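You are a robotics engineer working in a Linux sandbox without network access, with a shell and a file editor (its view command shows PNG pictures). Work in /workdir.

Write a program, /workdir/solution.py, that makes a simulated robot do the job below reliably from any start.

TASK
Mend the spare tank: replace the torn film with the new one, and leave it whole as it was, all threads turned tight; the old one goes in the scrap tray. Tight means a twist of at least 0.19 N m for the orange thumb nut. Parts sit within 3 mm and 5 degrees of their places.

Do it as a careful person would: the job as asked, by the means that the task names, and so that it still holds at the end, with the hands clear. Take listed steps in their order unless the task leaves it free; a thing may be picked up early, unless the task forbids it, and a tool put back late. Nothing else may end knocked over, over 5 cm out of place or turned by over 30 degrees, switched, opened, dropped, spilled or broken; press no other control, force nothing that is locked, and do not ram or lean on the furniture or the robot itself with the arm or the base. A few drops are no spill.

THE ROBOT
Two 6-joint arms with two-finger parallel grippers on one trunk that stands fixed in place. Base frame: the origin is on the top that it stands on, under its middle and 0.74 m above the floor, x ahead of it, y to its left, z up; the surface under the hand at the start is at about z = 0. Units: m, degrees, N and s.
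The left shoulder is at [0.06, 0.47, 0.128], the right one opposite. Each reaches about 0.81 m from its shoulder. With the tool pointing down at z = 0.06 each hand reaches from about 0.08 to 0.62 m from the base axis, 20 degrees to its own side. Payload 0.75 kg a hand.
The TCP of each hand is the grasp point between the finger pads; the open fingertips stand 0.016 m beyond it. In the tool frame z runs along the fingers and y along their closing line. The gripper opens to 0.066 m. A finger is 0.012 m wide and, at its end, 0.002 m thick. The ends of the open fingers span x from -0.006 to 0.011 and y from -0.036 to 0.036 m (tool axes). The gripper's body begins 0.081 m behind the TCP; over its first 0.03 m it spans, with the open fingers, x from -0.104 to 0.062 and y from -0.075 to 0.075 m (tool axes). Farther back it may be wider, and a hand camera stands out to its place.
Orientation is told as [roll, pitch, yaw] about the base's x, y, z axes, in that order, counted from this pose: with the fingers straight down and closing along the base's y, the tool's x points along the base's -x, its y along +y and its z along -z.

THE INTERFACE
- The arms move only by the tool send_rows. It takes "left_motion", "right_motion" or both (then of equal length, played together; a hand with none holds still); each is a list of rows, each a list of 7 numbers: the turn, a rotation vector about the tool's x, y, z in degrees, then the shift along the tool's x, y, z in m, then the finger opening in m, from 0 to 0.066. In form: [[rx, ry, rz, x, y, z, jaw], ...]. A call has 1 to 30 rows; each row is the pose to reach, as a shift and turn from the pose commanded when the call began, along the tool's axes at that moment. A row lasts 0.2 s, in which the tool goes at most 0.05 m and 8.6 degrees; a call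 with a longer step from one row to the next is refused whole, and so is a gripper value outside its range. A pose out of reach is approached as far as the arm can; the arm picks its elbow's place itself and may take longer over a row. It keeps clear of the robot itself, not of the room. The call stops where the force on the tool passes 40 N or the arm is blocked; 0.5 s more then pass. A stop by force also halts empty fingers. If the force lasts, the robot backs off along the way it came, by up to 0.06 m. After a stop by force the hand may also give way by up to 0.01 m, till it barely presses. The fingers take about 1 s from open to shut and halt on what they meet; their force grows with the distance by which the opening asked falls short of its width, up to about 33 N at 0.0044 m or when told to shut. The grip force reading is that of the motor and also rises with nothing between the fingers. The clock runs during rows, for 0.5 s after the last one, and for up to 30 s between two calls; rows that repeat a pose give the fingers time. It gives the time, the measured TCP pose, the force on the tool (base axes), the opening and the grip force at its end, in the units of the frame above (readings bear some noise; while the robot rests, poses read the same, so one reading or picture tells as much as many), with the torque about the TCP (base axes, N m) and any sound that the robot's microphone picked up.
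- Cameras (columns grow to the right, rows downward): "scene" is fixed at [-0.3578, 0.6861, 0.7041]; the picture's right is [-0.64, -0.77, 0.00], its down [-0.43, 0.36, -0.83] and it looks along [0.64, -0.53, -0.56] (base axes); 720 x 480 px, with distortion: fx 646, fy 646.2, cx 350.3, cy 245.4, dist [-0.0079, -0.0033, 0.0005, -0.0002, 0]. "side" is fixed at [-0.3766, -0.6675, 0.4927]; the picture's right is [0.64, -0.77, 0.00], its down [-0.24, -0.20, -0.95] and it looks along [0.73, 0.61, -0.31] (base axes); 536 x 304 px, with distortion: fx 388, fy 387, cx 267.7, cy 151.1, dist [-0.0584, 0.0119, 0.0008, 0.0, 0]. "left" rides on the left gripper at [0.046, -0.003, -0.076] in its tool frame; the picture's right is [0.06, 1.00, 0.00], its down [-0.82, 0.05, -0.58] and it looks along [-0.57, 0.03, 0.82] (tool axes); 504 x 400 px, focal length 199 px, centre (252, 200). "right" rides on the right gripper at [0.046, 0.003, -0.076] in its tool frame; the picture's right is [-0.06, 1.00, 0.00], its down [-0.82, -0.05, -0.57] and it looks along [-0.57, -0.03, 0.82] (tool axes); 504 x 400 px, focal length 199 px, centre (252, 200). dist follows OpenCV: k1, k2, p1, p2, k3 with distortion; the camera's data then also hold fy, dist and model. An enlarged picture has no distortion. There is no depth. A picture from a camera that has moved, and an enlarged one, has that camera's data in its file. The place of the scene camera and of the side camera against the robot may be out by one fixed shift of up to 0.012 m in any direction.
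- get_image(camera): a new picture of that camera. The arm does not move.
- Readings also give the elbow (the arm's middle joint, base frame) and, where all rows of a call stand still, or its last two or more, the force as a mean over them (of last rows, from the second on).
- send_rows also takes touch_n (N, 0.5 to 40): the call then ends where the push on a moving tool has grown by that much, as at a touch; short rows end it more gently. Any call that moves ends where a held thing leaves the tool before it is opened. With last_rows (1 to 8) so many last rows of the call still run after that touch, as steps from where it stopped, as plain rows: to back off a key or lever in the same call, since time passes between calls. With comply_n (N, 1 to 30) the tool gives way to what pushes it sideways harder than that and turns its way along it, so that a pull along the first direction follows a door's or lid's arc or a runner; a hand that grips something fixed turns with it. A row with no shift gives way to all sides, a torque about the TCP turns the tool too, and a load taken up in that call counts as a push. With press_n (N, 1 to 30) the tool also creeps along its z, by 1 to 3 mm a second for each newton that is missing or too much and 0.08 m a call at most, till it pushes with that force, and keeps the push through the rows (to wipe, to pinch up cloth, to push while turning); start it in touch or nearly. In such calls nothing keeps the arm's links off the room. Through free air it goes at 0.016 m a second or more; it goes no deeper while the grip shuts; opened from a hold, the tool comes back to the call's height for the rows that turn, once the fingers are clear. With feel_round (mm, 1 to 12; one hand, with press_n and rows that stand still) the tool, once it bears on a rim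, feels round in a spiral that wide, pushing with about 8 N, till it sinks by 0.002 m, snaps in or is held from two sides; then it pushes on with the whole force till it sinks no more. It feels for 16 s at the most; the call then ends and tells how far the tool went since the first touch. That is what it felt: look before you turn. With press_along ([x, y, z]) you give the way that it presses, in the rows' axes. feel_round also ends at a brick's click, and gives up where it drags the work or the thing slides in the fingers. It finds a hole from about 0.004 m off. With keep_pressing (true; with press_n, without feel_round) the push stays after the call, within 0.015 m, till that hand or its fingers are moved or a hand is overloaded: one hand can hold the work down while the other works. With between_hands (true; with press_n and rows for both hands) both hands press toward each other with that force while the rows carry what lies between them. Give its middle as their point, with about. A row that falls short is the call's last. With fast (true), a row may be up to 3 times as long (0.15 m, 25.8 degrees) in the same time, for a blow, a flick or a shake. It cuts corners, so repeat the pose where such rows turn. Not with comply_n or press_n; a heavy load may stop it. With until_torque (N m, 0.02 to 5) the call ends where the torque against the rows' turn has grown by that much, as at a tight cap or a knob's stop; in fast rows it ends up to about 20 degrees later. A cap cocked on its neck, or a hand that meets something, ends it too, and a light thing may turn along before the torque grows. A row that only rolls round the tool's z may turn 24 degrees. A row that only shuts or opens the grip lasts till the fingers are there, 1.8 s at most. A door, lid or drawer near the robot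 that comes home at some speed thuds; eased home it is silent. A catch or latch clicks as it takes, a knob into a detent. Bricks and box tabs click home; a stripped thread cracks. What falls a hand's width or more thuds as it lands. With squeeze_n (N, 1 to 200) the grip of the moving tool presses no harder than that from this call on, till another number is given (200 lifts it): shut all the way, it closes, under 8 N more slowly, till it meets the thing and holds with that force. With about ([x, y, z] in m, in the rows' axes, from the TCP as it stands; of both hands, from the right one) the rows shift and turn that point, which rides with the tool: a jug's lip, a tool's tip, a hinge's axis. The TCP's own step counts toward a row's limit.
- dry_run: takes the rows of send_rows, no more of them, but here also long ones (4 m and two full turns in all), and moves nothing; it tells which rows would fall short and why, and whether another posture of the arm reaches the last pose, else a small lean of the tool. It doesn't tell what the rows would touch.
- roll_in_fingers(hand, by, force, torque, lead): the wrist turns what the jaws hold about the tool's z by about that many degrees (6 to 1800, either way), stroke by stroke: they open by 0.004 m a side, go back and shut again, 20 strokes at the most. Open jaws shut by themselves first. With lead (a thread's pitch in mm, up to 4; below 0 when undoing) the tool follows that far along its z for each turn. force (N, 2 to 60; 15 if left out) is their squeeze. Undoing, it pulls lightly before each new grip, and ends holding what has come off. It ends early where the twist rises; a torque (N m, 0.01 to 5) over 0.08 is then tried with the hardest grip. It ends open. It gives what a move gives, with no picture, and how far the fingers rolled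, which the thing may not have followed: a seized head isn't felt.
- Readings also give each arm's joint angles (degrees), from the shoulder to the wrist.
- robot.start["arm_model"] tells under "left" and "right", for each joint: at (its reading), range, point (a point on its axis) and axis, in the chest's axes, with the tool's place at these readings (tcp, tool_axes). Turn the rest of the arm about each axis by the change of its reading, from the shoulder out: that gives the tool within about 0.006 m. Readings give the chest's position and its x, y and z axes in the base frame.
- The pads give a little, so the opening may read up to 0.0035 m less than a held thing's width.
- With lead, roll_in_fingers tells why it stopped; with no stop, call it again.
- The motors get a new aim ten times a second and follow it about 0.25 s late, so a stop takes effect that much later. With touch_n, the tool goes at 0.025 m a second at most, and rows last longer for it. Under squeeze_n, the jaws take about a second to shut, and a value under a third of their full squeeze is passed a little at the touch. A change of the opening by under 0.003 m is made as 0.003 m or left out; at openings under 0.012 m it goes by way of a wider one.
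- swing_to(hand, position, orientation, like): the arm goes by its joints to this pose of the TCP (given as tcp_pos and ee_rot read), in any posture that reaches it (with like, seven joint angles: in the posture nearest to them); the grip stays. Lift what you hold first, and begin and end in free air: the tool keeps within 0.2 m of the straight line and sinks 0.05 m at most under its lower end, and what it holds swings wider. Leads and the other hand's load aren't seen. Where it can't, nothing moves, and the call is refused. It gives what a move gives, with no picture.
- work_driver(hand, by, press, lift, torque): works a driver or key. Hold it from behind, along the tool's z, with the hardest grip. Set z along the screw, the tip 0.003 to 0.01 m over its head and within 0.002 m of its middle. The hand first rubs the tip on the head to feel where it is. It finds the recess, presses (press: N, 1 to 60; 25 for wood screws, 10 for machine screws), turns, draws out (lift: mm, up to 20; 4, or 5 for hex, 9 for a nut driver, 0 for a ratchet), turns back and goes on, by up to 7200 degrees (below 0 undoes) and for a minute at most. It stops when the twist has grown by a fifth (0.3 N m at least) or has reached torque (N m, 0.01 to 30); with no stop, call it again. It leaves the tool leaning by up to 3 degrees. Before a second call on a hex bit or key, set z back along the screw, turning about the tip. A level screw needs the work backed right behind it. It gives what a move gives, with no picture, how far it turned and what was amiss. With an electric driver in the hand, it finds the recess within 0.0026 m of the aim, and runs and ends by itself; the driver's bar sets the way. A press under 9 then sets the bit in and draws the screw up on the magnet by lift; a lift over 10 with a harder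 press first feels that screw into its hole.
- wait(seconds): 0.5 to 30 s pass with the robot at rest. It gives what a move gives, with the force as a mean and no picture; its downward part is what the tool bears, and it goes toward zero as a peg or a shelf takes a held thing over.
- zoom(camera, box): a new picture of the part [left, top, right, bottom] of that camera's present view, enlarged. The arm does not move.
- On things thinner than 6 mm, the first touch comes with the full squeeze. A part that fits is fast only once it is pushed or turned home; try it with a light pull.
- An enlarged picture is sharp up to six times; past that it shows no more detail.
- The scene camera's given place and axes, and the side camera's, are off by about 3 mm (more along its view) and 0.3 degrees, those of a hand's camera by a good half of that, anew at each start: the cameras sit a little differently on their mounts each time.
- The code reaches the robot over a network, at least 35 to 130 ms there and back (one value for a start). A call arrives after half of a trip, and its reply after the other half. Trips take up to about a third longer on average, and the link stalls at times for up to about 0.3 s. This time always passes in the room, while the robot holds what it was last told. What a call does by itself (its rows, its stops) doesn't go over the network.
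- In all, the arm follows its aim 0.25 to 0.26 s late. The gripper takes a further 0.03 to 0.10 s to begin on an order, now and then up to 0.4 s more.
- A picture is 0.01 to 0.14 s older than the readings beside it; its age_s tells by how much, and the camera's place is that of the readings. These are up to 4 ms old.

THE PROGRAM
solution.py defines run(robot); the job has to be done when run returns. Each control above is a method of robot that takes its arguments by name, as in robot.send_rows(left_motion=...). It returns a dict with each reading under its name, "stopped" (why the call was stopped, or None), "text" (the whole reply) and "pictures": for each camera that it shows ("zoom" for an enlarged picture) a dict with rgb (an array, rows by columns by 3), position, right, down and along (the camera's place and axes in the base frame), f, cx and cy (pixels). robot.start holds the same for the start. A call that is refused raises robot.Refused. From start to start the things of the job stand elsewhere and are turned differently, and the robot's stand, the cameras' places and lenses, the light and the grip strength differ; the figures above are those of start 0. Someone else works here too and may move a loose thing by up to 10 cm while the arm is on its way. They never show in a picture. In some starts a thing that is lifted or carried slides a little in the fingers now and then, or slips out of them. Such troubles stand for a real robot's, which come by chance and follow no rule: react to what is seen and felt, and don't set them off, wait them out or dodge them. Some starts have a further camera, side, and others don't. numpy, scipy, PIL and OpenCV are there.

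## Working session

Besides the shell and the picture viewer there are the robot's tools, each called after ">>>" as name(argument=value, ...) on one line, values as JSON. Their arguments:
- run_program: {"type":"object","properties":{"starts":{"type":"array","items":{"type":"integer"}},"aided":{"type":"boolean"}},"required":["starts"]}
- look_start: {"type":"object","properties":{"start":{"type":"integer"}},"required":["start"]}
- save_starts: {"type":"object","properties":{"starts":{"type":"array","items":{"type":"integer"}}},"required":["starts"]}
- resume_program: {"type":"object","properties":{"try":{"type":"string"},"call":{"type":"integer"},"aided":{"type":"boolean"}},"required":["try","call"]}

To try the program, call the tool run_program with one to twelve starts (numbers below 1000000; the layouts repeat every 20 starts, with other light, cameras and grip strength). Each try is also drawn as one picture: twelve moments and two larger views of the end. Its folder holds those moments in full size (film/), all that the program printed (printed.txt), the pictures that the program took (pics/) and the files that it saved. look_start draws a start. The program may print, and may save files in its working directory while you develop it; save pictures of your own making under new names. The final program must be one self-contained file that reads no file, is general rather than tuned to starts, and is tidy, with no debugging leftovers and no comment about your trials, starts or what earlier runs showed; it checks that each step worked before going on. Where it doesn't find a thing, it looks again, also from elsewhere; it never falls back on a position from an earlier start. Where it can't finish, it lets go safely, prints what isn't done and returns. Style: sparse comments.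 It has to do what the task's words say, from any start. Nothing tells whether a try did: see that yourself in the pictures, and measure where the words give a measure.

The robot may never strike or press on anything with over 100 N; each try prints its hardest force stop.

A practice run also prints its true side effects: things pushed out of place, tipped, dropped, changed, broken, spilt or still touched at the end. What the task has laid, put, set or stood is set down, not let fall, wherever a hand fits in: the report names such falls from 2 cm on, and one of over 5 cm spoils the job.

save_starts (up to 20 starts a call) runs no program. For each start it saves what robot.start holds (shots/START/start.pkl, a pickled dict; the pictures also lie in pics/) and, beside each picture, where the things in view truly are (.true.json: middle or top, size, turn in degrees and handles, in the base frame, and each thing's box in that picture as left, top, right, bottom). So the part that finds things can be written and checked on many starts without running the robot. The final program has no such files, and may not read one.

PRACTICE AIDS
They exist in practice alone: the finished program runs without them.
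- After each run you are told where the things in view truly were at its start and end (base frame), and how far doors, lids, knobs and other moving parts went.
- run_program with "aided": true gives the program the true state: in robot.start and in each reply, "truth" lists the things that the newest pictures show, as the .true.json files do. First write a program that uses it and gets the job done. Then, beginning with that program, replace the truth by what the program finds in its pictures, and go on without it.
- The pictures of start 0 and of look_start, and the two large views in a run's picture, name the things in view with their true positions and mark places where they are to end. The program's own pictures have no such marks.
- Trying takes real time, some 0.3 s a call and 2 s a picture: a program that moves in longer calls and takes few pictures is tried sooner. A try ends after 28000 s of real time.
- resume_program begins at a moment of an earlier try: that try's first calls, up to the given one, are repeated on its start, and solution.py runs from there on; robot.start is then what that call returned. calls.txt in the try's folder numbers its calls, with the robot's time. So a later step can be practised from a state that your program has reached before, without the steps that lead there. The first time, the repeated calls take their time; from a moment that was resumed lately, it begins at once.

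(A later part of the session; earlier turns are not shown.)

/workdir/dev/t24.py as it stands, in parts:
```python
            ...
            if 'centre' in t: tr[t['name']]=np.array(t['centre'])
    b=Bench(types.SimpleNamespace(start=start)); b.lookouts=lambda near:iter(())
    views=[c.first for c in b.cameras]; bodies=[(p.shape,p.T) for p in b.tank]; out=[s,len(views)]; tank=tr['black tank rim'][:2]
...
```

>>> save_starts(starts=[1320,2321,3322,4323,5324,6325,7326,8327,9328,10329,11330,12331,13332,14333,15334,16335,17336,18337,19338,20339])

```text
shots/1320: start.pkl, pics/000_scene.true.json, pics/000_right.true.json, pics/000_left.true.json, pics/000_side.true.json
shots/2321: start.pkl, pics/000_scene.true.json, pics/000_right.true.json, pics/000_left.true.json, pics/000_side.true.json
shots/3322: start.pkl, pics/000_scene.true.json, pics/000_right.true.json, pics/000_left.true.json, pics/000_side.true.json
shots/4323: start.pkl, pics/000_scene.true.json, pics/000_right.true.json, pics/000_left.true.json, pics/000_side.true.json
shots/5324: start.pkl, pics/000_scene.true.json, pics/000_right.true.json, pics/000_left.true.json, pics/000_side.true.json
shots/6325: start.pkl, pics/000_scene.true.json, pics/000_right.true.json, pics/000_left.true.json, pics/000_side.true.json
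shots/7326: start.pkl, pics/000_scene.true.json, pics/000_right.true.json, pics/000_left.true.json, pics/000_side.true.json
shots/8327: start.pkl, pics/000_scene.true.json, pics/000_right.true.json, pics/000_left.true.json, pics/000_side.true.json
shots/9328: start.pkl, pics/000_scene.true.json, pics/000_right.true.json, pics/000_left.true.json, pics/000_side.true.json
start 10329: the simulator could not run this start; take another
shots/11330: start.pkl, pics/000_scene.true.json, pics/000_right.true.json, pics/000_left.true.json, pics/000_side.true.json
shots/12331: start.pkl, pics/000_scene.true.json, pics/000_right.true.json, pics/000_left.true.json, pics/000_side.true.json
shots/13332: start.pkl, pics/000_scene.true.json, pics/000_right.true.json, pics/000_left.true.json, pics/000_side.true.json
shots/14333: start.pkl, pics/000_scene.true.json, pics/000_right.true.json, pics/000_left.true.json, pics/000_side.true.json
shots/15334: start.pkl, pics/000_scene.true.json, pics/000_right.true.json, pics/000_left.true.json, pics/000_side.true.json
shots/16335: start.pkl, pics/000_scene.true.json, pics/000_right.true.json, pics/000_left.true.json, pics/000_side.true.json
shots/17336: start.pkl, pics/000_scene.true.json, pics/000_right.true.json, pics/000_left.true.json, pics/000_side.true.json
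shots/18337: start.pkl, pics/000_scene.true.json, pics/000_right.true.json, pics/000_left.true.json, pics/000_side.true.json
shots/19338: start.pkl, pics/000_scene.true.json, pics/000_right.true.json, pics/000_left.true.json, pics/000_side.true.json
shots/20339: start.pkl, pics/000_scene.true.json, pics/000_right.true.json, pics/000_left.true.json, pics/000_side.true.json
```

```bash
cd /workdir; echo "runs without side:"; for d in runs/*/ shots/*/; do [ -d $d/pics ] && [ ! -f $d/pics/000_side.png ] && echo $d; done | head; sed -i "s/b=Bench(types.SimpleNamespace(start=start));/__import__('os').environ.get('NOSIDE') and start['pictures'].pop('side',0); b=Bench(types.SimpleNamespace(start=start));/" dev/t24.py; S="1320 2321 3322 4323 5324 6325 7326 8327 9328 10329 11330 12331 13332 14333 15334 16335 17336 18337 19338 20339"; (NOSIDE=1 python3 dev/t24.py $S > /tmp/o1 2>&1 & NOSIDE=1 python3 dev/t24.py $(seq 300 319) > /tmp/o2 2>&1; wait); cat /tmp/o1 /tmp/o2
```

```text
runs without side:
1320 1 tank 0.79 e8 leaf e4 tray 0.80/0.36 film 0.59/0.10
2321 1 tank 0.91 e8 leaf e4 tray 0.40/0.00 film 0.80/0.12
3322 1 tank 0.91 e15 leaf e9 tray 0.44/0.16 film 0.84/0.17
4323 1 tank 0.84 e12 leaf e5 tray 0.63/0.19 film 0.97/0.09
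5324 1 tank 0.92 e3 leaf e3 tray 0.05/0.05 film 0.92/0.15
6325 1 tank 0.91 e13 leaf e10 tray 0.39/0.16 film 0.97/0.20
7326 1 tank 0.81 e6 leaf e8 tray 0.00/0.12 film 0.84/0.17
8327 1 tank 0.78 e3 leaf e5 tray 0.84/0.09 film 0.63/0.05
9328 1 tank 0.84 e17 leaf e5 tray 0.70/0.23 film 0.73/0.10
Traceback (most recent call last):
  File "/workdir/dev/t24.py", line 5, in <module>
    start=pickle.load(open('/workdir/shots/%s/start.pkl'%s,'rb')); tr={}
                      ~~~~^^^^^^^^^^^^^^^^^^^^^^^^^^^^^^^^^^^^^^
FileNotFoundError: [Errno 2] No such file or directory: '/workdir/shots/10329/start.pkl'
300 1 tank 0.88 e8 leaf e7 tray 0.74/0.08 film 0.83/0.14
301 1 tank 0.75 e15 leaf e6 tray 0.61/0.04 film 0.72/0.17
302 1 tank 0.89 e2 leaf e2 tray 0.84/0.25 film 0.92/0.17
303 1 tank 0.81 e18 leaf e8 tray 0.89/0.32 film 0.85/0.18
304 1 tank 0.92 e10 leaf e4 tray 0.75/0.09 film 0.64/0.14
305 1 tank 0.83 e12 leaf e9 tray 0.75/0.06 film 0.97/0.16
306 1 tank 0.92 e10 leaf e7 tray 0.74/0.03 film 0.98/0.18
307 1 tank 0.85 e15 leaf e12 tray 0.76/0.20 film 0.62/0.09
308 1 tank 0.65 e10 leaf e6 tray 0.49/0.02 film 0.88/0.08
309 1 tank 0.90 e4 leaf e1 tray 0.70/0.12 film 0.98/0.06
310 1 tank 0.81 e7 leaf e1 tray 0.72/0.02 film 0.60/0.17
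311 1 tank 0.80 e13 leaf e9 tray 0.79/0.08 film 0.91/0.15
312 1 tank 0.85 e2 leaf e1 tray 0.67/0.13 film 0.62/0.20
313 1 tank 0.89 e8 leaf e7 tray 0.51/0.12 film 0.95/0.17
314 1 tank 0.83 e8 leaf e6 tray 0.58/0.41 film 0.69/0.16
315 1 tank 0.88 e4 leaf e9 tray 0.71/0.28 film 0.56/0.14
316 1 tank 0.90 e8 leaf e7 tray 0.68/0.09 film 0.98/0.19
317 1 tank 0.79 e17 leaf e5 tray 0.32/0.14 film 0.70/0.13
318 1 tank 0.81 e4 leaf e8 tray 0.86/0.14 film 0.95/0.19
319 1 tank 0.69 e14 leaf e6 tray 0.79/0.18 film 0.59/0.11
```

```bash
cd /workdir; ls; ls dev; wc -l dev/*.py solution.py; cat dev/build.sh; cat dev/final.py
```

```text
__pycache__
dev
old
pics
runs
shots
solution.py
start0
tab.py
arm.py
bench.py
build.sh
debug.py
ev.py
exp10.py
exp11.py
exp6.py
exp7.py
exp8.py
exp9.py
final.py
fm.py
hand.py
job.py
ks.py
lg.sh
mont.py
parts.py
pic.py
refit.py
replay.py
room.py
sub.py
t1.py
t10.py
t11.py
t12.py
t13.py
t14.py
t15.py
t16.py
t17.py
t18.py
t19.py
t2.py
t20.py
t21.py
t22.py
t23.py
t24.py
t3.py
t4.py
t5.py
t6.py
t9.py
tools.py
vision.py
   244 dev/arm.py
   331 dev/bench.py
   101 dev/debug.py
    23 dev/ev.py
    33 dev/exp10.py
    24 dev/exp11.py
    13 dev/exp6.py
    14 dev/exp7.py
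    47 dev/exp8.py
     9 dev/exp9.py
    28 dev/final.py
    10 dev/fm.py
    35 dev/hand.py
   498 dev/job.py
    25 dev/ks.py
    14 dev/mont.py
    59 dev/parts.py
    11 dev/pic.py
    41 dev/refit.py
    19 dev/replay.py
   102 dev/room.py
     6 dev/sub.py
    33 dev/t1.py
     9 dev/t10.py
    11 dev/t11.py
    38 dev/t12.py
     9 dev/t13.py
    25 dev/t14.py
    15 dev/t15.py
    16 dev/t16.py
    15 dev/t17.py
    19 dev/t18.py
    21 dev/t19.py
    27 dev/t2.py
    25 dev/t20.py
    13 dev/t21.py
    26 dev/t22.py
    15 dev/t23.py
    23 dev/t24.py
    12 dev/t3.py
    27 dev/t4.py
     8 dev/t5.py
    19 dev/t6.py
    25 dev/t9.py
    53 dev/tools.py
   480 dev/vision.py
  1848 solution.py
  4499 total
#!/bin/bash
# [RESUME="'dir',n"] build.sh main.py : dev build with hooks
cd /workdir/dev; cat vision.py parts.py hand.py arm.py room.py bench.py job.py "$@" debug.py > ../solution.py; echo "RESUME = ($RESUME)" >> ../solution.py; python3 -m py_compile ../solution.py
import re,ast,collections
src=''.join(open('/workdir/dev/%s.py'%f).read() for f in 'vision parts hand arm room bench job'.split())
src=re.sub(r'^ +L\(.*\n','',src,flags=re.M)
src=src.replace("""                raise Failure(f'the {part.name} and the studs are not seen together')
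            offsets()
""","""                raise Failure(f'the {part.name} and the studs are not seen together')
""") if False else src
open('/workdir/solution.py','w').write(src)
tree=ast.parse(src); used=collections.Counter(); defs=[]
for n in ast.walk(tree):
    if isinstance(n,ast.Name):
        if isinstance(n.ctx,ast.Load): used[n.id]+=1
        else: defs.append((n.id,n.lineno))
    elif isinstance(n,ast.Attribute):
        if isinstance(n.ctx,ast.Load): used[n.attr]+=1
        else: defs.append((n.attr,n.lineno))
    elif isinstance(n,(ast.FunctionDef,ast.ClassDef)): defs.append((n.name,n.lineno))
    elif isinstance(n,ast.alias): defs.append(((n.asname or n.name),0))
print('unused',[(d,l) for d,l in defs if not used[d] and d not in('_','run','__init__')])
for f in ast.walk(tree):
    if isinstance(f,ast.FunctionDef):
        loads={n.id for n in ast.walk(f) if isinstance(n,ast.Name) and isinstance(n.ctx,ast.Load)}
        stores={n.id for n in ast.walk(f) if isinstance(n,ast.Name) and isinstance(n.ctx,ast.Store)}|{a.arg for a in f.args.args}
        if stores-loads-{'_','self'}: print('unused local',f.name,stores-loads-{'_','self'})
import builtins
names={d for d,_ in defs}|{a.arg for n in ast.walk(tree) if isinstance(n,ast.arguments) for a in n.args+n.kwonlyargs+[x for x in (n.vararg,n.kwarg) if x]}|{n.name for n in ast.walk(tree) if isinstance(n,ast.ExceptHandler)}|set(dir(builtins))
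print('undefined',{n.id for n in ast.walk(tree) if isinstance(n,ast.Name)}-names)
L=src.split('\n'); print(len(L),'lines; longest',max(map(len,L)),'; over 120:',sum(len(l)>120 for l in L),'; over 130:',sum(len(l)>130 for l in L))
```

```bash
cd /workdir; cat dev/vision.py
```

```text
"""Mend the spare tank: nuts off, rim and gasket aside, torn film to scrap, then rebuild with the new film."""
from collections import namedtuple
from contextlib import suppress
from itertools import chain, islice, product
from operator import itemgetter

import cv2
import numpy as np
from scipy.linalg import block_diag
from scipy.spatial.transform import Rotation

# ---------------------------------------------------------------- poses

DOWN = np.diag([-1.0, 1.0, -1.0])
SCORE = itemgetter(0)


def pose(position=(0, 0, 0), rotation=np.eye(3)):
    T = np.eye(4)
    T[:3, :3] = rotation
    T[:3, 3] = position
    return T


def turn(x=0.0, y=0.0, z=0.0):
    return Rotation.from_euler('xyz', [x, y, z], degrees=True).as_matrix()


def flat(x, y, z=0.0, yaw=0.0):
    return pose((x, y, z), turn(z=yaw))


def inv(T):
    return pose(-T[:3, :3].T @ T[:3, 3], T[:3, :3].T)


def about(point, rotation):
    return pose(point) @ pose(rotation=rotation) @ pose(np.negative(point))


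def apply(T, points):
    return np.asarray(points, float) @ T[:3, :3].T + T[:3, 3]


def rotvec(R):
    return Rotation.from_matrix(R).as_rotvec(degrees=True)


def rotmat(v):
    return Rotation.from_rotvec(v, degrees=True).as_matrix()


def yaw_of(T):
    return float(np.degrees(np.arctan2(T[1, 0] - T[0, 1], T[0, 0] + T[1, 1])))


def tilt_of(T):
    return float(np.degrees(np.arccos(np.clip(T[2, 2], -1, 1))))


def tool_yaw(T):
    return yaw_of(T[:3, :3] @ DOWN)


def down(x, y, z, yaw=0.0):
    return pose((x, y, z), turn(z=yaw) @ DOWN)


def raised(T, by):
    return pose((0, 0, by)) @ T


def wrap(angle, period=360.0):
    return (angle + period / 2) % period - period / 2


def norm(v):
    return float(np.linalg.norm(v))


def unit(v):
    return v / (np.linalg.norm(v, axis=-1, keepdims=True) + 1e-12)


# ---------------------------------------------------------------- pictures

OTHER, ORANGE, RED, YELLOW, GREEN, WHITE, BLACK, GLOSSY, GREY, TABLE, SHEET, STEEL = range(12)


def ramp(x, lo, hi):
    return np.clip((x - lo) / (hi - lo), 0, 1)


def colour_scores(rgb):
    """Membership (0 to 1) of RGB values in each colour class, along a new last axis."""
    shape = rgb.shape[:-1]
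    hsv = cv2.cvtColor(rgb.reshape(-1, 1, 3).astype(np.float32), cv2.COLOR_RGB2HSV).reshape(*shape, 3)
    h, s, v = hsv[..., 0], hsv[..., 1], hsv[..., 2]

    def hue(centre, full, none):
        return ramp(np.abs(wrap(h - centre)), none, full)

    out = np.zeros(shape + (STEEL + 1,), np.float32)
    out[..., ORANGE] = hue(22, 9, 15) * ramp(s + 0.1 * ramp(v, 170, 230), 0.3, 0.5) * ramp(v, 45, 70)
    out[..., RED] = hue(-3, 10, 17) * ramp(s, 0.25, 0.45) * ramp(v, 35, 55)
    out[..., YELLOW] = hue(51, 11, 19) * ramp(s, 0.3, 0.5) * ramp(v, 35, 55)
    out[..., GREEN] = hue(132, 28, 42) * ramp(s, 0.18, 0.35) * ramp(v, 25, 45)
    out[..., WHITE] = ramp(s, 0.3, 0.2) * ramp(v, 70, 105)
    out[..., BLACK] = ramp(np.log(v + 1), 5.2, 4.0) * ramp(s * v, 40, 22)
    out[..., GLOSSY] = 0.3 * out[..., BLACK] + 0.7 * ramp(s, 0.3, 0.15)
    out[..., GREY] = ramp(s, 0.32, 0.22) * ramp(v, 45, 65)
    out[..., TABLE] = hue(210, 16, 28) * ramp(s, 0.15, 0.27) * ramp(v, 40, 60)
    out[..., SHEET] = ramp(s, 0.4, 0.28) * ramp(v, 60, 90)
    # In bright light the red of orange clips, which turns it pale and yellowish.
    r, g, b = np.moveaxis(rgb, -1, 0)
    clipped = ramp(r, 238, 248) * ramp(r - g, 2, 12) * ramp(np.abs(g - b - 85), 35, 22)
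    out[..., ORANGE] = np.maximum(out[..., ORANGE], clipped)
    return out


class View:
    """One picture with its camera; `hidden` marks the pixels that the robot's own fingers cover."""

    def __init__(self, picture):
        self.rgb = np.asarray(picture['rgb'])[..., :3].astype(np.float32)
        self.f, self.centre = picture['f'], np.array([picture['cx'], picture['cy']]) - 0.5
        if picture.get('dist') is not None:
            K = np.array([[self.f, 0, self.centre[0]], [0, picture.get('fy', self.f), self.centre[1]], [0, 0, 1]])
            square = K.copy()
            square[1, 1] = self.f
            self.rgb = cv2.undistort(self.rgb, K, np.array(picture['dist'], float), None, square)
        self.eye = np.array(picture['position'], float)
        self.axes = Rotation.from_matrix([picture['right'], picture['down'], picture['along']]).as_matrix()
        self.size = np.array(self.rgb.shape[1::-1])
        self.hidden = np.zeros(self.rgb.shape[:2], np.uint8)
        self.smooth = cv2.GaussianBlur(self.rgb, (0, 0), 0.6)

    def move(self, motion):
        self.eye, self.axes = apply(motion, self.eye), self.axes @ motion[:3, :3].T

    def project(self, points):
        q = (np.asarray(points, float) - self.eye) @ self.axes.T
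        return q[..., :2] / np.maximum(q[..., 2:], 1e-4) * self.f + self.centre

    def depth(self, points):
        return (np.asarray(points, float) - self.eye) @ self.axes[2]

    def rays(self, pixels):
        q = (np.asarray(pixels, float) - self.centre) / self.f
        return q @ self.axes[:2] + self.axes[2]

    def shows(self, pixels, margin=0.0):
        ok = np.all((pixels >= margin) & (pixels <= self.size - 1 - margin), axis=-1)
        ij = np.clip(np.round(pixels), 0, self.size - 1).astype(int)
        return ok & (self.hidden[ij[..., 1], ij[..., 0]] == 0)

    def sample(self, pixels):
        grid = pixels.reshape(len(pixels), -1, 2).astype(np.float32)
        out = cv2.remap(self.smooth, grid, None, cv2.INTER_LINEAR, borderMode=cv2.BORDER_REPLICATE)
        return out.reshape(pixels.shape[:-1] + (3,))

    def hide(self, shape, T):
        pixels = np.indices(self.hidden.shape).reshape(2, -1)[::-1].T
        hit = np.isfinite(cast(self.eye, self.rays(pixels), [(shape, T)])[0]).reshape(self.hidden.shape)
        self.hidden |= cv2.dilate(np.uint8(hit), np.ones((7, 7), np.uint8))

    def colour_at(self, points, colour):
        """How far each point of a grid shows in that colour; 0 where the point is out of sight."""
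        pixels = self.project(points)
        return colour_scores(self.sample(pixels))[..., colour] * (self.shows(pixels) & (self.depth(points) > 0.02))


# ---------------------------------------------------------------- shapes


class Shape:
    """A rigid part made of coloured boxes and upright cylinders (sizes in mm), with points along its edges.

    An edge point holds its place, its direction, the way to the axis of its rounding, a radius and a colour.
    """

    def __init__(self):
        self.boxes, self.cylinders, self.edges = [], [], np.zeros((0, 11))

    def line(self, a, b, colour, inset=(0, 0, 0), radius=0.0, spacing=0.002):
        n = max(2, int(norm(b - a) / spacing))
        points = a + (b - a) * ((np.arange(n) + 0.5) / n)[:, None]
        self.edges = np.vstack([self.edges, np.c_[points, np.tile([*unit(b - a), *inset, radius, colour], (n, 1))]])

    def box(self, xs, ys, zs, colour, rounding=0.0, spacing=0.002):
        ends = np.sort([xs, ys, zs], axis=1).T / 1000.0
        self.boxes.append([*ends.ravel(), colour])
        for axis, i, j in np.ndindex(3, 2, 2):
            (a, b), inset = ends.copy(), np.zeros(3)
            for other, k in (((axis + 1) % 3, i), ((axis + 2) % 3, j)):
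                a[other] = b[other] = ends[k, other]
                inset[other] = (1 - 2 * k) * rounding / 1000
            self.line(a, b, colour, inset, spacing=spacing)
        return self

    def frame(self, outer, inner, zs, colour, spacing=0.002):
        for s in (-1, 1):
            self.box((s * inner[0], s * outer[0]), (-outer[1], outer[1]), zs, colour, spacing=spacing)
            self.box((-inner[0], inner[0]), (s * inner[1], s * outer[1]), zs, colour, spacing=spacing)
        return self

    def cylinder(self, x, y, r, zs, colour):
        x, y, r, z0, z1 = np.array([x, y, r, *zs]) / 1000.0
        self.cylinders.append([x, y, r, z0, z1, colour])
        a = np.linspace(0, 2 * np.pi, max(24, int(4000 * r)), endpoint=False)
        for z, side in ((z0, -1), (z1, 1)):
            rows = np.broadcast_arrays(x + r * np.cos(a), y + r * np.sin(a), z, -np.sin(a), np.cos(a), *[0] * 5, colour)
            self.edges = np.vstack([self.edges, np.transpose(rows)])
            self.line(np.array([x, y, z0]), np.array([x, y, z1]), colour, radius=side * r, spacing=0.0015)
        return self

    def bounds(self):
        points, radius = self.edges[:, :3], np.abs(self.edges[:, 9:10]) * (1, 1, 0)
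        return (points - radius).min(0), (points + radius).max(0)

    def gap(self, points):
        """How near the points come to the shape, in its own axes."""
        outside = [np.maximum(box[:3] - points, points - box[3:6]) for box in self.boxes]
        for x, y, r, z0, z1, _ in self.cylinders:
            radial = np.linalg.norm(points[:, :2] - (x, y), axis=1)
            outside.append(np.c_[radial - r, z0 - points[:, 2], points[:, 2] - z1])
        return np.linalg.norm(np.maximum(outside, 0), axis=-1).min()

    def cast(self, eye, rays):
        """Depth and colour at which each ray first meets the shape, in the shape's own axes."""
        rays = np.where(np.abs(rays) < 1e-9, 1e-9, rays)
        depths, colours = [], []
        for box in self.boxes:
            a, b = (box[:3] - eye) / rays, (box[3:6] - eye) / rays
            near, far = np.minimum(a, b).max(1), np.maximum(a, b).min(1)
            depths.append(np.where((near < far) & (near > 0), near, np.inf))
            colours.append(box[6])
        for x, y, r, z0, z1, colour in self.cylinders:
            o = eye[:2] - (x, y)
            qa, qb = (rays[:, :2] ** 2).sum(1), rays[:, :2] @ o
            root = np.sqrt(np.maximum(qb ** 2 - qa * (o @ o - r * r), 0))
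            a, b = (z0 - eye[2]) / rays[:, 2], (z1 - eye[2]) / rays[:, 2]
            near = np.maximum((-qb - root) / qa, np.minimum(a, b))
            far = np.minimum((-qb + root) / qa, np.maximum(a, b))
            depths.append(np.where((near < far) & (near > 0), near, np.inf))
            colours.append(colour)
        depths = np.array(depths)
        return depths.min(0), np.array(colours, int)[depths.argmin(0)]


class Part:
    """A shape with its pose, and the doubt in that pose (mm and degrees) as a covariance."""

    def __init__(self, name, shape, T, doubt=(0.01,) * 6):
        self.name, self.shape = name, shape
        self.set(T, doubt)

    def set(self, T, doubt):
        self.T, self.cov = T, np.diag(np.square(doubt, dtype=float))

    def loosen(self, doubt):
        self.cov = self.cov + np.diag(np.square(doubt))

    def lowest(self):
        return apply(self.T, self.shape.edges[:, :3])[:, 2].min()


def cast(eye, rays, bodies):
    """Depth and colour of the first of the (shape, pose) bodies along each ray."""
    depth, colour = np.full(len(rays), np.inf), np.full(len(rays), OTHER)
    for shape, T in bodies:
        d, c = shape.cast(apply(inv(T), eye), rays @ T[:3, :3])
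        first = d < depth
        depth[first], colour[first] = d[first], c[first]
    return depth, colour


def outline(view, bodies):
    """Edge points that should show as a change of colour: place, normal, colour inside and outside, and body."""
    rows = np.vstack([np.c_[apply(T, s.edges[:, :3]), s.edges[:, 3:6] @ T[:3, :3].T, s.edges[:, 6:9] @ T[:3, :3].T,
                            s.edges[:, 9:], [i] * len(s.edges)] for i, (s, T) in enumerate(bodies)])
    rows = rows[(view.depth(rows[:, :3]) > 0.02) & view.shows(view.project(rows[:, :3]), 3)]
    inset, own, owner = rows[:, 6:9], rows[:, 10].astype(int), rows[:, 11].astype(int)
    across, radius = np.cross(rows[:, 3:6], rows[:, :3] - view.eye), rows[:, 9:10]
    sine = np.clip(radius / (np.linalg.norm(across, axis=1, keepdims=True) + 1e-9), -1, 1)
    across = unit(across)
    points = rows[:, :3] + radius * (np.sqrt(1 - sine ** 2) * across + sine * np.cross(rows[:, 3:6], across))
    pixels, depth = view.project(points), view.depth(points)
    along = view.project(points + 1e-4 * rows[:, 3:6]) - pixels
    normals = unit(along[:, ::-1] * (1, -1))
    (da, ca), (db, cb) = (cast(view.eye, view.rays(pixels + s * 0.1 * normals), bodies) for s in (-1, 1))
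    slack = 0.001 + depth / view.f
    a_is_own = (ca == own) & (np.abs(da - depth) < slack) & (db > depth - slack)
    b_is_own = (cb == own) & (np.abs(db - depth) < slack) & (da > depth - slack)
    keep = (ca != cb) & (a_is_own | b_is_own) & (np.linalg.norm(along, axis=1) > 0.3e-4 * view.f / depth)
    for s, colour in ((-1, ca), (1, cb)):
        keep[keep] = cast(view.eye, view.rays((pixels + s * 1.5 * normals)[keep]), bodies)[1] == colour[keep]
    points += inset - across * (np.sign((across * inset).sum(1)) * np.linalg.norm(inset, axis=1) / 2 ** 0.5)[:, None]
    beyond = np.where(b_is_own, ca, cb)
    # Steel mirrors its surroundings, so its edge is where the colour behind it ends.
    steel = own == STEEL
    normals[b_is_own != steel] *= -1
    inside = np.where(steel, np.where(beyond == OTHER, TABLE, beyond), own)
    outside = np.where(steel | (beyond == STEEL), OTHER, beyond)
    return points[keep], normals[keep], inside[keep], outside[keep], owner[keep]


def find_edges(view, points, normals, inside, outside, reach):
    """Search along each normal for the expected change of colour; gives the pixels found and their quality."""
    pixels = view.project(points)
    steps = np.arange(-reach - 3, reach + 3.01, 0.5)
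    line = pixels[:, None] + steps[None, :, None] * normals[:, None]
    side = normals[:, None, ::-1] * (1, -1)
    profile = (view.sample(line) + view.sample(line + side) + view.sample(line - side)) / 3
    scores = colour_scores(profile)
    n = np.arange(len(points))
    own, beyond = scores[n, :, inside], scores[n, :, outside]
    beyond[outside == OTHER] = 1.0
    fall = profile[:, 3:-7] - profile[:, 7:-3]
    strength = np.linalg.norm(fall, axis=2)
    colours = ramp(np.maximum(own[:, :-10], own[:, 2:-8]) - np.minimum(own[:, 10:], own[:, 8:-2]), 0.05, 0.6)
    colours *= 0.4 + 0.6 * beyond[:, 10:]
    # A glossy black face may show in any shade, a grey lip may border on shadow, and orange pales at a grazing angle.
    glossy = ((inside == GLOSSY) | (outside == GLOSSY))[:, None]
    shadow = (inside == GREY)[:, None] & (fall.sum(2) > 0)
    warm = profile[:, 2:-8, 0] > profile[:, 2:-8, 2]
    paled = (inside == ORANGE)[:, None] & (fall[..., 0] - fall[..., 2] > 8) & warm
    colours = np.maximum(colours, 0.5 * (glossy | shadow | paled)) * view.shows(line[:, 5:-5])
    peak = np.zeros(strength.shape, bool)
    peak[:, 1:-1] = (strength[:, 1:-1] >= strength[:, :-2]) & (strength[:, 1:-1] > strength[:, 2:])
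    quality = colours * ramp(strength, 5, 30) * peak
    offsets = steps[5:-5]
    best = np.clip((quality * np.exp(-0.5 * (offsets / reach) ** 2)).argmax(1), 1, len(offsets) - 2)
    a, b, c = strength[n, best - 1], strength[n, best], strength[n, best + 1]
    shift = offsets[best] + 0.5 * np.clip(0.5 * (a - c) / np.minimum(a - 2 * b + c, -1e-6), -0.5, 0.5)
    return pixels + shift[:, None] * normals, quality[n, best]


def search(view, parts, sought, span, step, yaws=(0.0,)):
    """The level motion, from a grid, that best lays the outline of the sought parts on the picture."""
    points, normals, inside, _, owner = outline(view, [(p.shape, p.T) for p in parts])
    pick = np.flatnonzero(np.array([p in sought for p in parts])[owner] & (inside != TABLE))
    if len(pick) < 6:
        return np.eye(4)
    pick = pick[::1 + len(pick) // 400]
    points, normals, inside = points[pick], normals[pick], inside[pick]
    grid = np.arange(-round(span / step), round(span / step) + 1) * step
    middle = points.mean(0)
    turns = [about(middle, turn(z=yaw)) for yaw in yaws]
    motions = np.array([pose((x, y, 0)) @ T for T in turns for x in grid for y in grid])
    gap = max(1.0, step * view.f / np.median(view.depth(points)))
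    maps = cv2.GaussianBlur(colour_scores(view.smooth), (0, 0), gap)
    pixels = view.project(np.einsum('mij,nj->mni', motions[:, :3, :3], points) + motions[:, None, :3, 3])
    a, b = (np.clip(np.round(pixels + s * gap * normals), 0, view.size - 1).astype(int) for s in (-1, 1))
    change = maps[a[..., 1], a[..., 0], inside] - maps[b[..., 1], b[..., 0], inside]
    total = (change * view.shows(pixels) * np.where(inside >= BLACK, 0.3, 1.0)).sum(1)
    total *= 1 - 0.05 * np.linalg.norm(motions[:, :3, :3] @ middle + motions[:, :3, 3] - middle, axis=1) / span
    return motions[total.argmax()] if total.max() > 0 else np.eye(4)


class Fit:
    """Lays the edges of the parts on pictures from one place, moving each part as far as its doubt allows.

    With an arm, its camera may be off as well. `reaches` are the search distances in mm, round by round;
    `first` gives some parts, or under the arm all that it does not hold, a motion to begin with.
    """

    def __init__(self, views, parts, reaches=(4, 2, 1, 1), arm=None, first=None, edges=outline):
        self.views, self.parts, self.arm = views, list(parts), arm
        self.movers = self.parts + [arm] * bool(arm)
        self.held = [bool(arm) and p is arm.held for p in self.movers]
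        self.pivots = np.array([(arm if held else p).T[:3, 3] for p, held in zip(self.movers, self.held)])
        self.x = np.zeros((len(self.movers), 6))
        for i, mover in enumerate(self.movers):
            M = (first or {}).get(mover, np.eye(4))
            self.x[i] = *(apply(M, self.pivots[i]) - self.pivots[i]) * 1000, *rotvec(M[:3, :3])
        self.prior = block_diag(*[np.linalg.inv(p.cov) for p in self.movers])
        for reach in reaches:
            found = [self.match(view, reach, edges) for view in views]
            for step in range(5):
                self.improve(found, 0.6 ** (step + 1))

    def motion(self, i):
        return pose(self.x[i, :3] / 1000) @ about(self.pivots[i], rotmat(self.x[i, 3:]))

    def apparent(self, i):
        return self.motion(-1) @ self.motion(i) if self.arm and not self.held[i] else self.motion(i)

    def match(self, view, reach, edges):
        motions = [self.apparent(i) for i in range(len(self.parts))]
        points, normals, inside, outside, owner = edges(view, [(p.shape, M @ p.T) for p, M in zip(self.parts, motions)])
        # Edges between two black faces often do not show; a miss there counts half.
        due = 1 - 0.5 * (np.isin(inside, (BLACK, GLOSSY)) & np.isin(outside, (BLACK, GLOSSY)))
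        found = []
        for i in np.unique(owner):
            own = owner == i
            scale = view.f / 1000 / np.median(view.depth(points[own]))
            pixels = round(float(np.clip(reach * scale, 2, 60)))
            seen, quality = find_edges(view, points[own], normals[own], inside[own], outside[own], pixels)
            found.append((i, apply(inv(motions[i]), points[own]), normals[own], seen, quality, due[own], pixels, scale))
        return found

    def improve(self, found, tightness):
        self.H, g = self.prior.copy(), -self.prior @ self.x.ravel()
        self.matched, self.expected = np.zeros((2, len(self.parts)))
        for view, matches in zip(self.views, found):
            for i, points, normals, seen, quality, due, pixels, scale in matches:
                P = apply(self.apparent(i), points)
                now = view.project(P)
                error = ((seen - now) * normals).sum(1)
                lean = (normals * (now - view.centre)).sum(1, keepdims=True) / view.f
                slope = (normals @ view.axes[:2] - lean * view.axes[2]) * (view.f / view.depth(P))[:, None]
                movers = [i] + [len(self.parts)] * (bool(self.arm) and not self.held[i])
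                levers = [P - self.pivots[k] - self.x[k, :3] / 1000 for k in movers]
                J = np.hstack([np.c_[slope / 1000, np.radians(np.cross(lever, slope))] for lever in levers])
                noise = max(0.6, 0.12 * scale, pixels * tightness)
                weight = quality * (quality > 0.25) / (1 + (error / noise) ** 2) ** 2 / (2.5 * noise) ** 2
                columns = (6 * np.array(movers)[:, None] + np.arange(6)).ravel()
                self.H[np.ix_(columns, columns)] += J.T @ (J * weight[:, None])
                g[columns] += J.T @ (weight * error)
                hit = (quality > 0.25) & (np.abs(error) < max(1.0, 0.4 * scale))
                self.matched[i] += hit.sum()
                self.expected[i] += np.maximum(hit, due).sum()
        self.x += np.linalg.solve(self.H, g).reshape(-1, 6)

    def count(self, *parts):
        return sum(self.matched[self.parts.index(p)] for p in parts or self.parts)

    def share(self, *parts):
        """The share of these parts' edges that lie where the pictures show them."""
        return self.count(*parts) / max(1, sum(self.expected[self.parts.index(p)] for p in parts))

    def accept(self):
        back = inv(self.motion(-1)) if self.arm else np.eye(4)
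        cov = np.linalg.inv(self.H)
        for i, mover in enumerate(self.movers):
            mover.cov = cov[6 * i:6 * i + 6, 6 * i:6 * i + 6]
            if mover is self.arm:
                mover.correct(back)
            elif self.held[i]:
                self.arm.hold = inv(self.arm.T) @ self.motion(i) @ mover.T
            else:
                mover.T = self.motion(i) @ mover.T
        for view in self.views:
            view.move(back)


CELL = 0.004


def level_grid(centre, half, z=0.0):
    xs, ys = (c + CELL * np.arange(-round(h / CELL), round(h / CELL) + 1) for c, h in zip(centre, half))
    return np.stack(np.broadcast_arrays(xs[None, :], ys[:, None], z), axis=-1)


def spot(views, bodies, colours, near, within, yaws, keep=3, on_table=False, floor=0.0):
    """The likeliest places of a level group of bodies, by their coloured faces: [(score, pose), ...]."""
    half = 0.025 + max(np.linalg.norm(apply(T, shape.edges[:, :3])[:, :2], axis=1).max() for shape, T in bodies)
    plan, eye = level_grid((0, 0), (half, half)), np.array([0, 0, 10.0])
    depth, colour = (a.reshape(plan.shape[:2]) for a in cast(eye, plan.reshape(-1, 3) - eye, bodies))
    middle, total = (len(plan) - 1) / 2, 0.0
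    for c in colours:
        mask = np.float32(colour == c)
        ring = cv2.dilate(mask, np.ones((9, 9))) - cv2.dilate(mask, np.ones((3, 3)))
        kernel = mask / mask.sum() - ring / ring.sum()
        heights = floor + eye[2] * (1 - np.array([1, depth.min()] if on_table else [np.median(depth[colour == c])]))
        image = np.inf
        for grid in (level_grid(near, np.add(within, half), z) for z in heights):
            shown = [v.colour_at(grid, c) - on_table * v.colour_at(grid, TABLE) for v in views]
            image = np.minimum(image, np.mean(shown, axis=0))
        turns = (cv2.getRotationMatrix2D((middle, middle), -yaw, 1) for yaw in yaws)
        total = total + np.array([cv2.filter2D(np.float32(image), -1, cv2.warpAffine(kernel, M, mask.shape),
                                               borderType=cv2.BORDER_CONSTANT) for M in turns])
    best = total.max(0) / (len(colours) + on_table) * np.all(np.abs(grid[..., :2] - near) <= within, axis=-1)
    found = []
    for _ in range(keep):
        at = np.unravel_index(best.argmax(), best.shape)
        found.append((float(best[at]), flat(*grid[at][:2], floor, yaws[total[:, at[0], at[1]].argmax()])))
        best[np.linalg.norm(grid - grid[at], axis=-1) < 0.6 * half] = 0
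    return found
```

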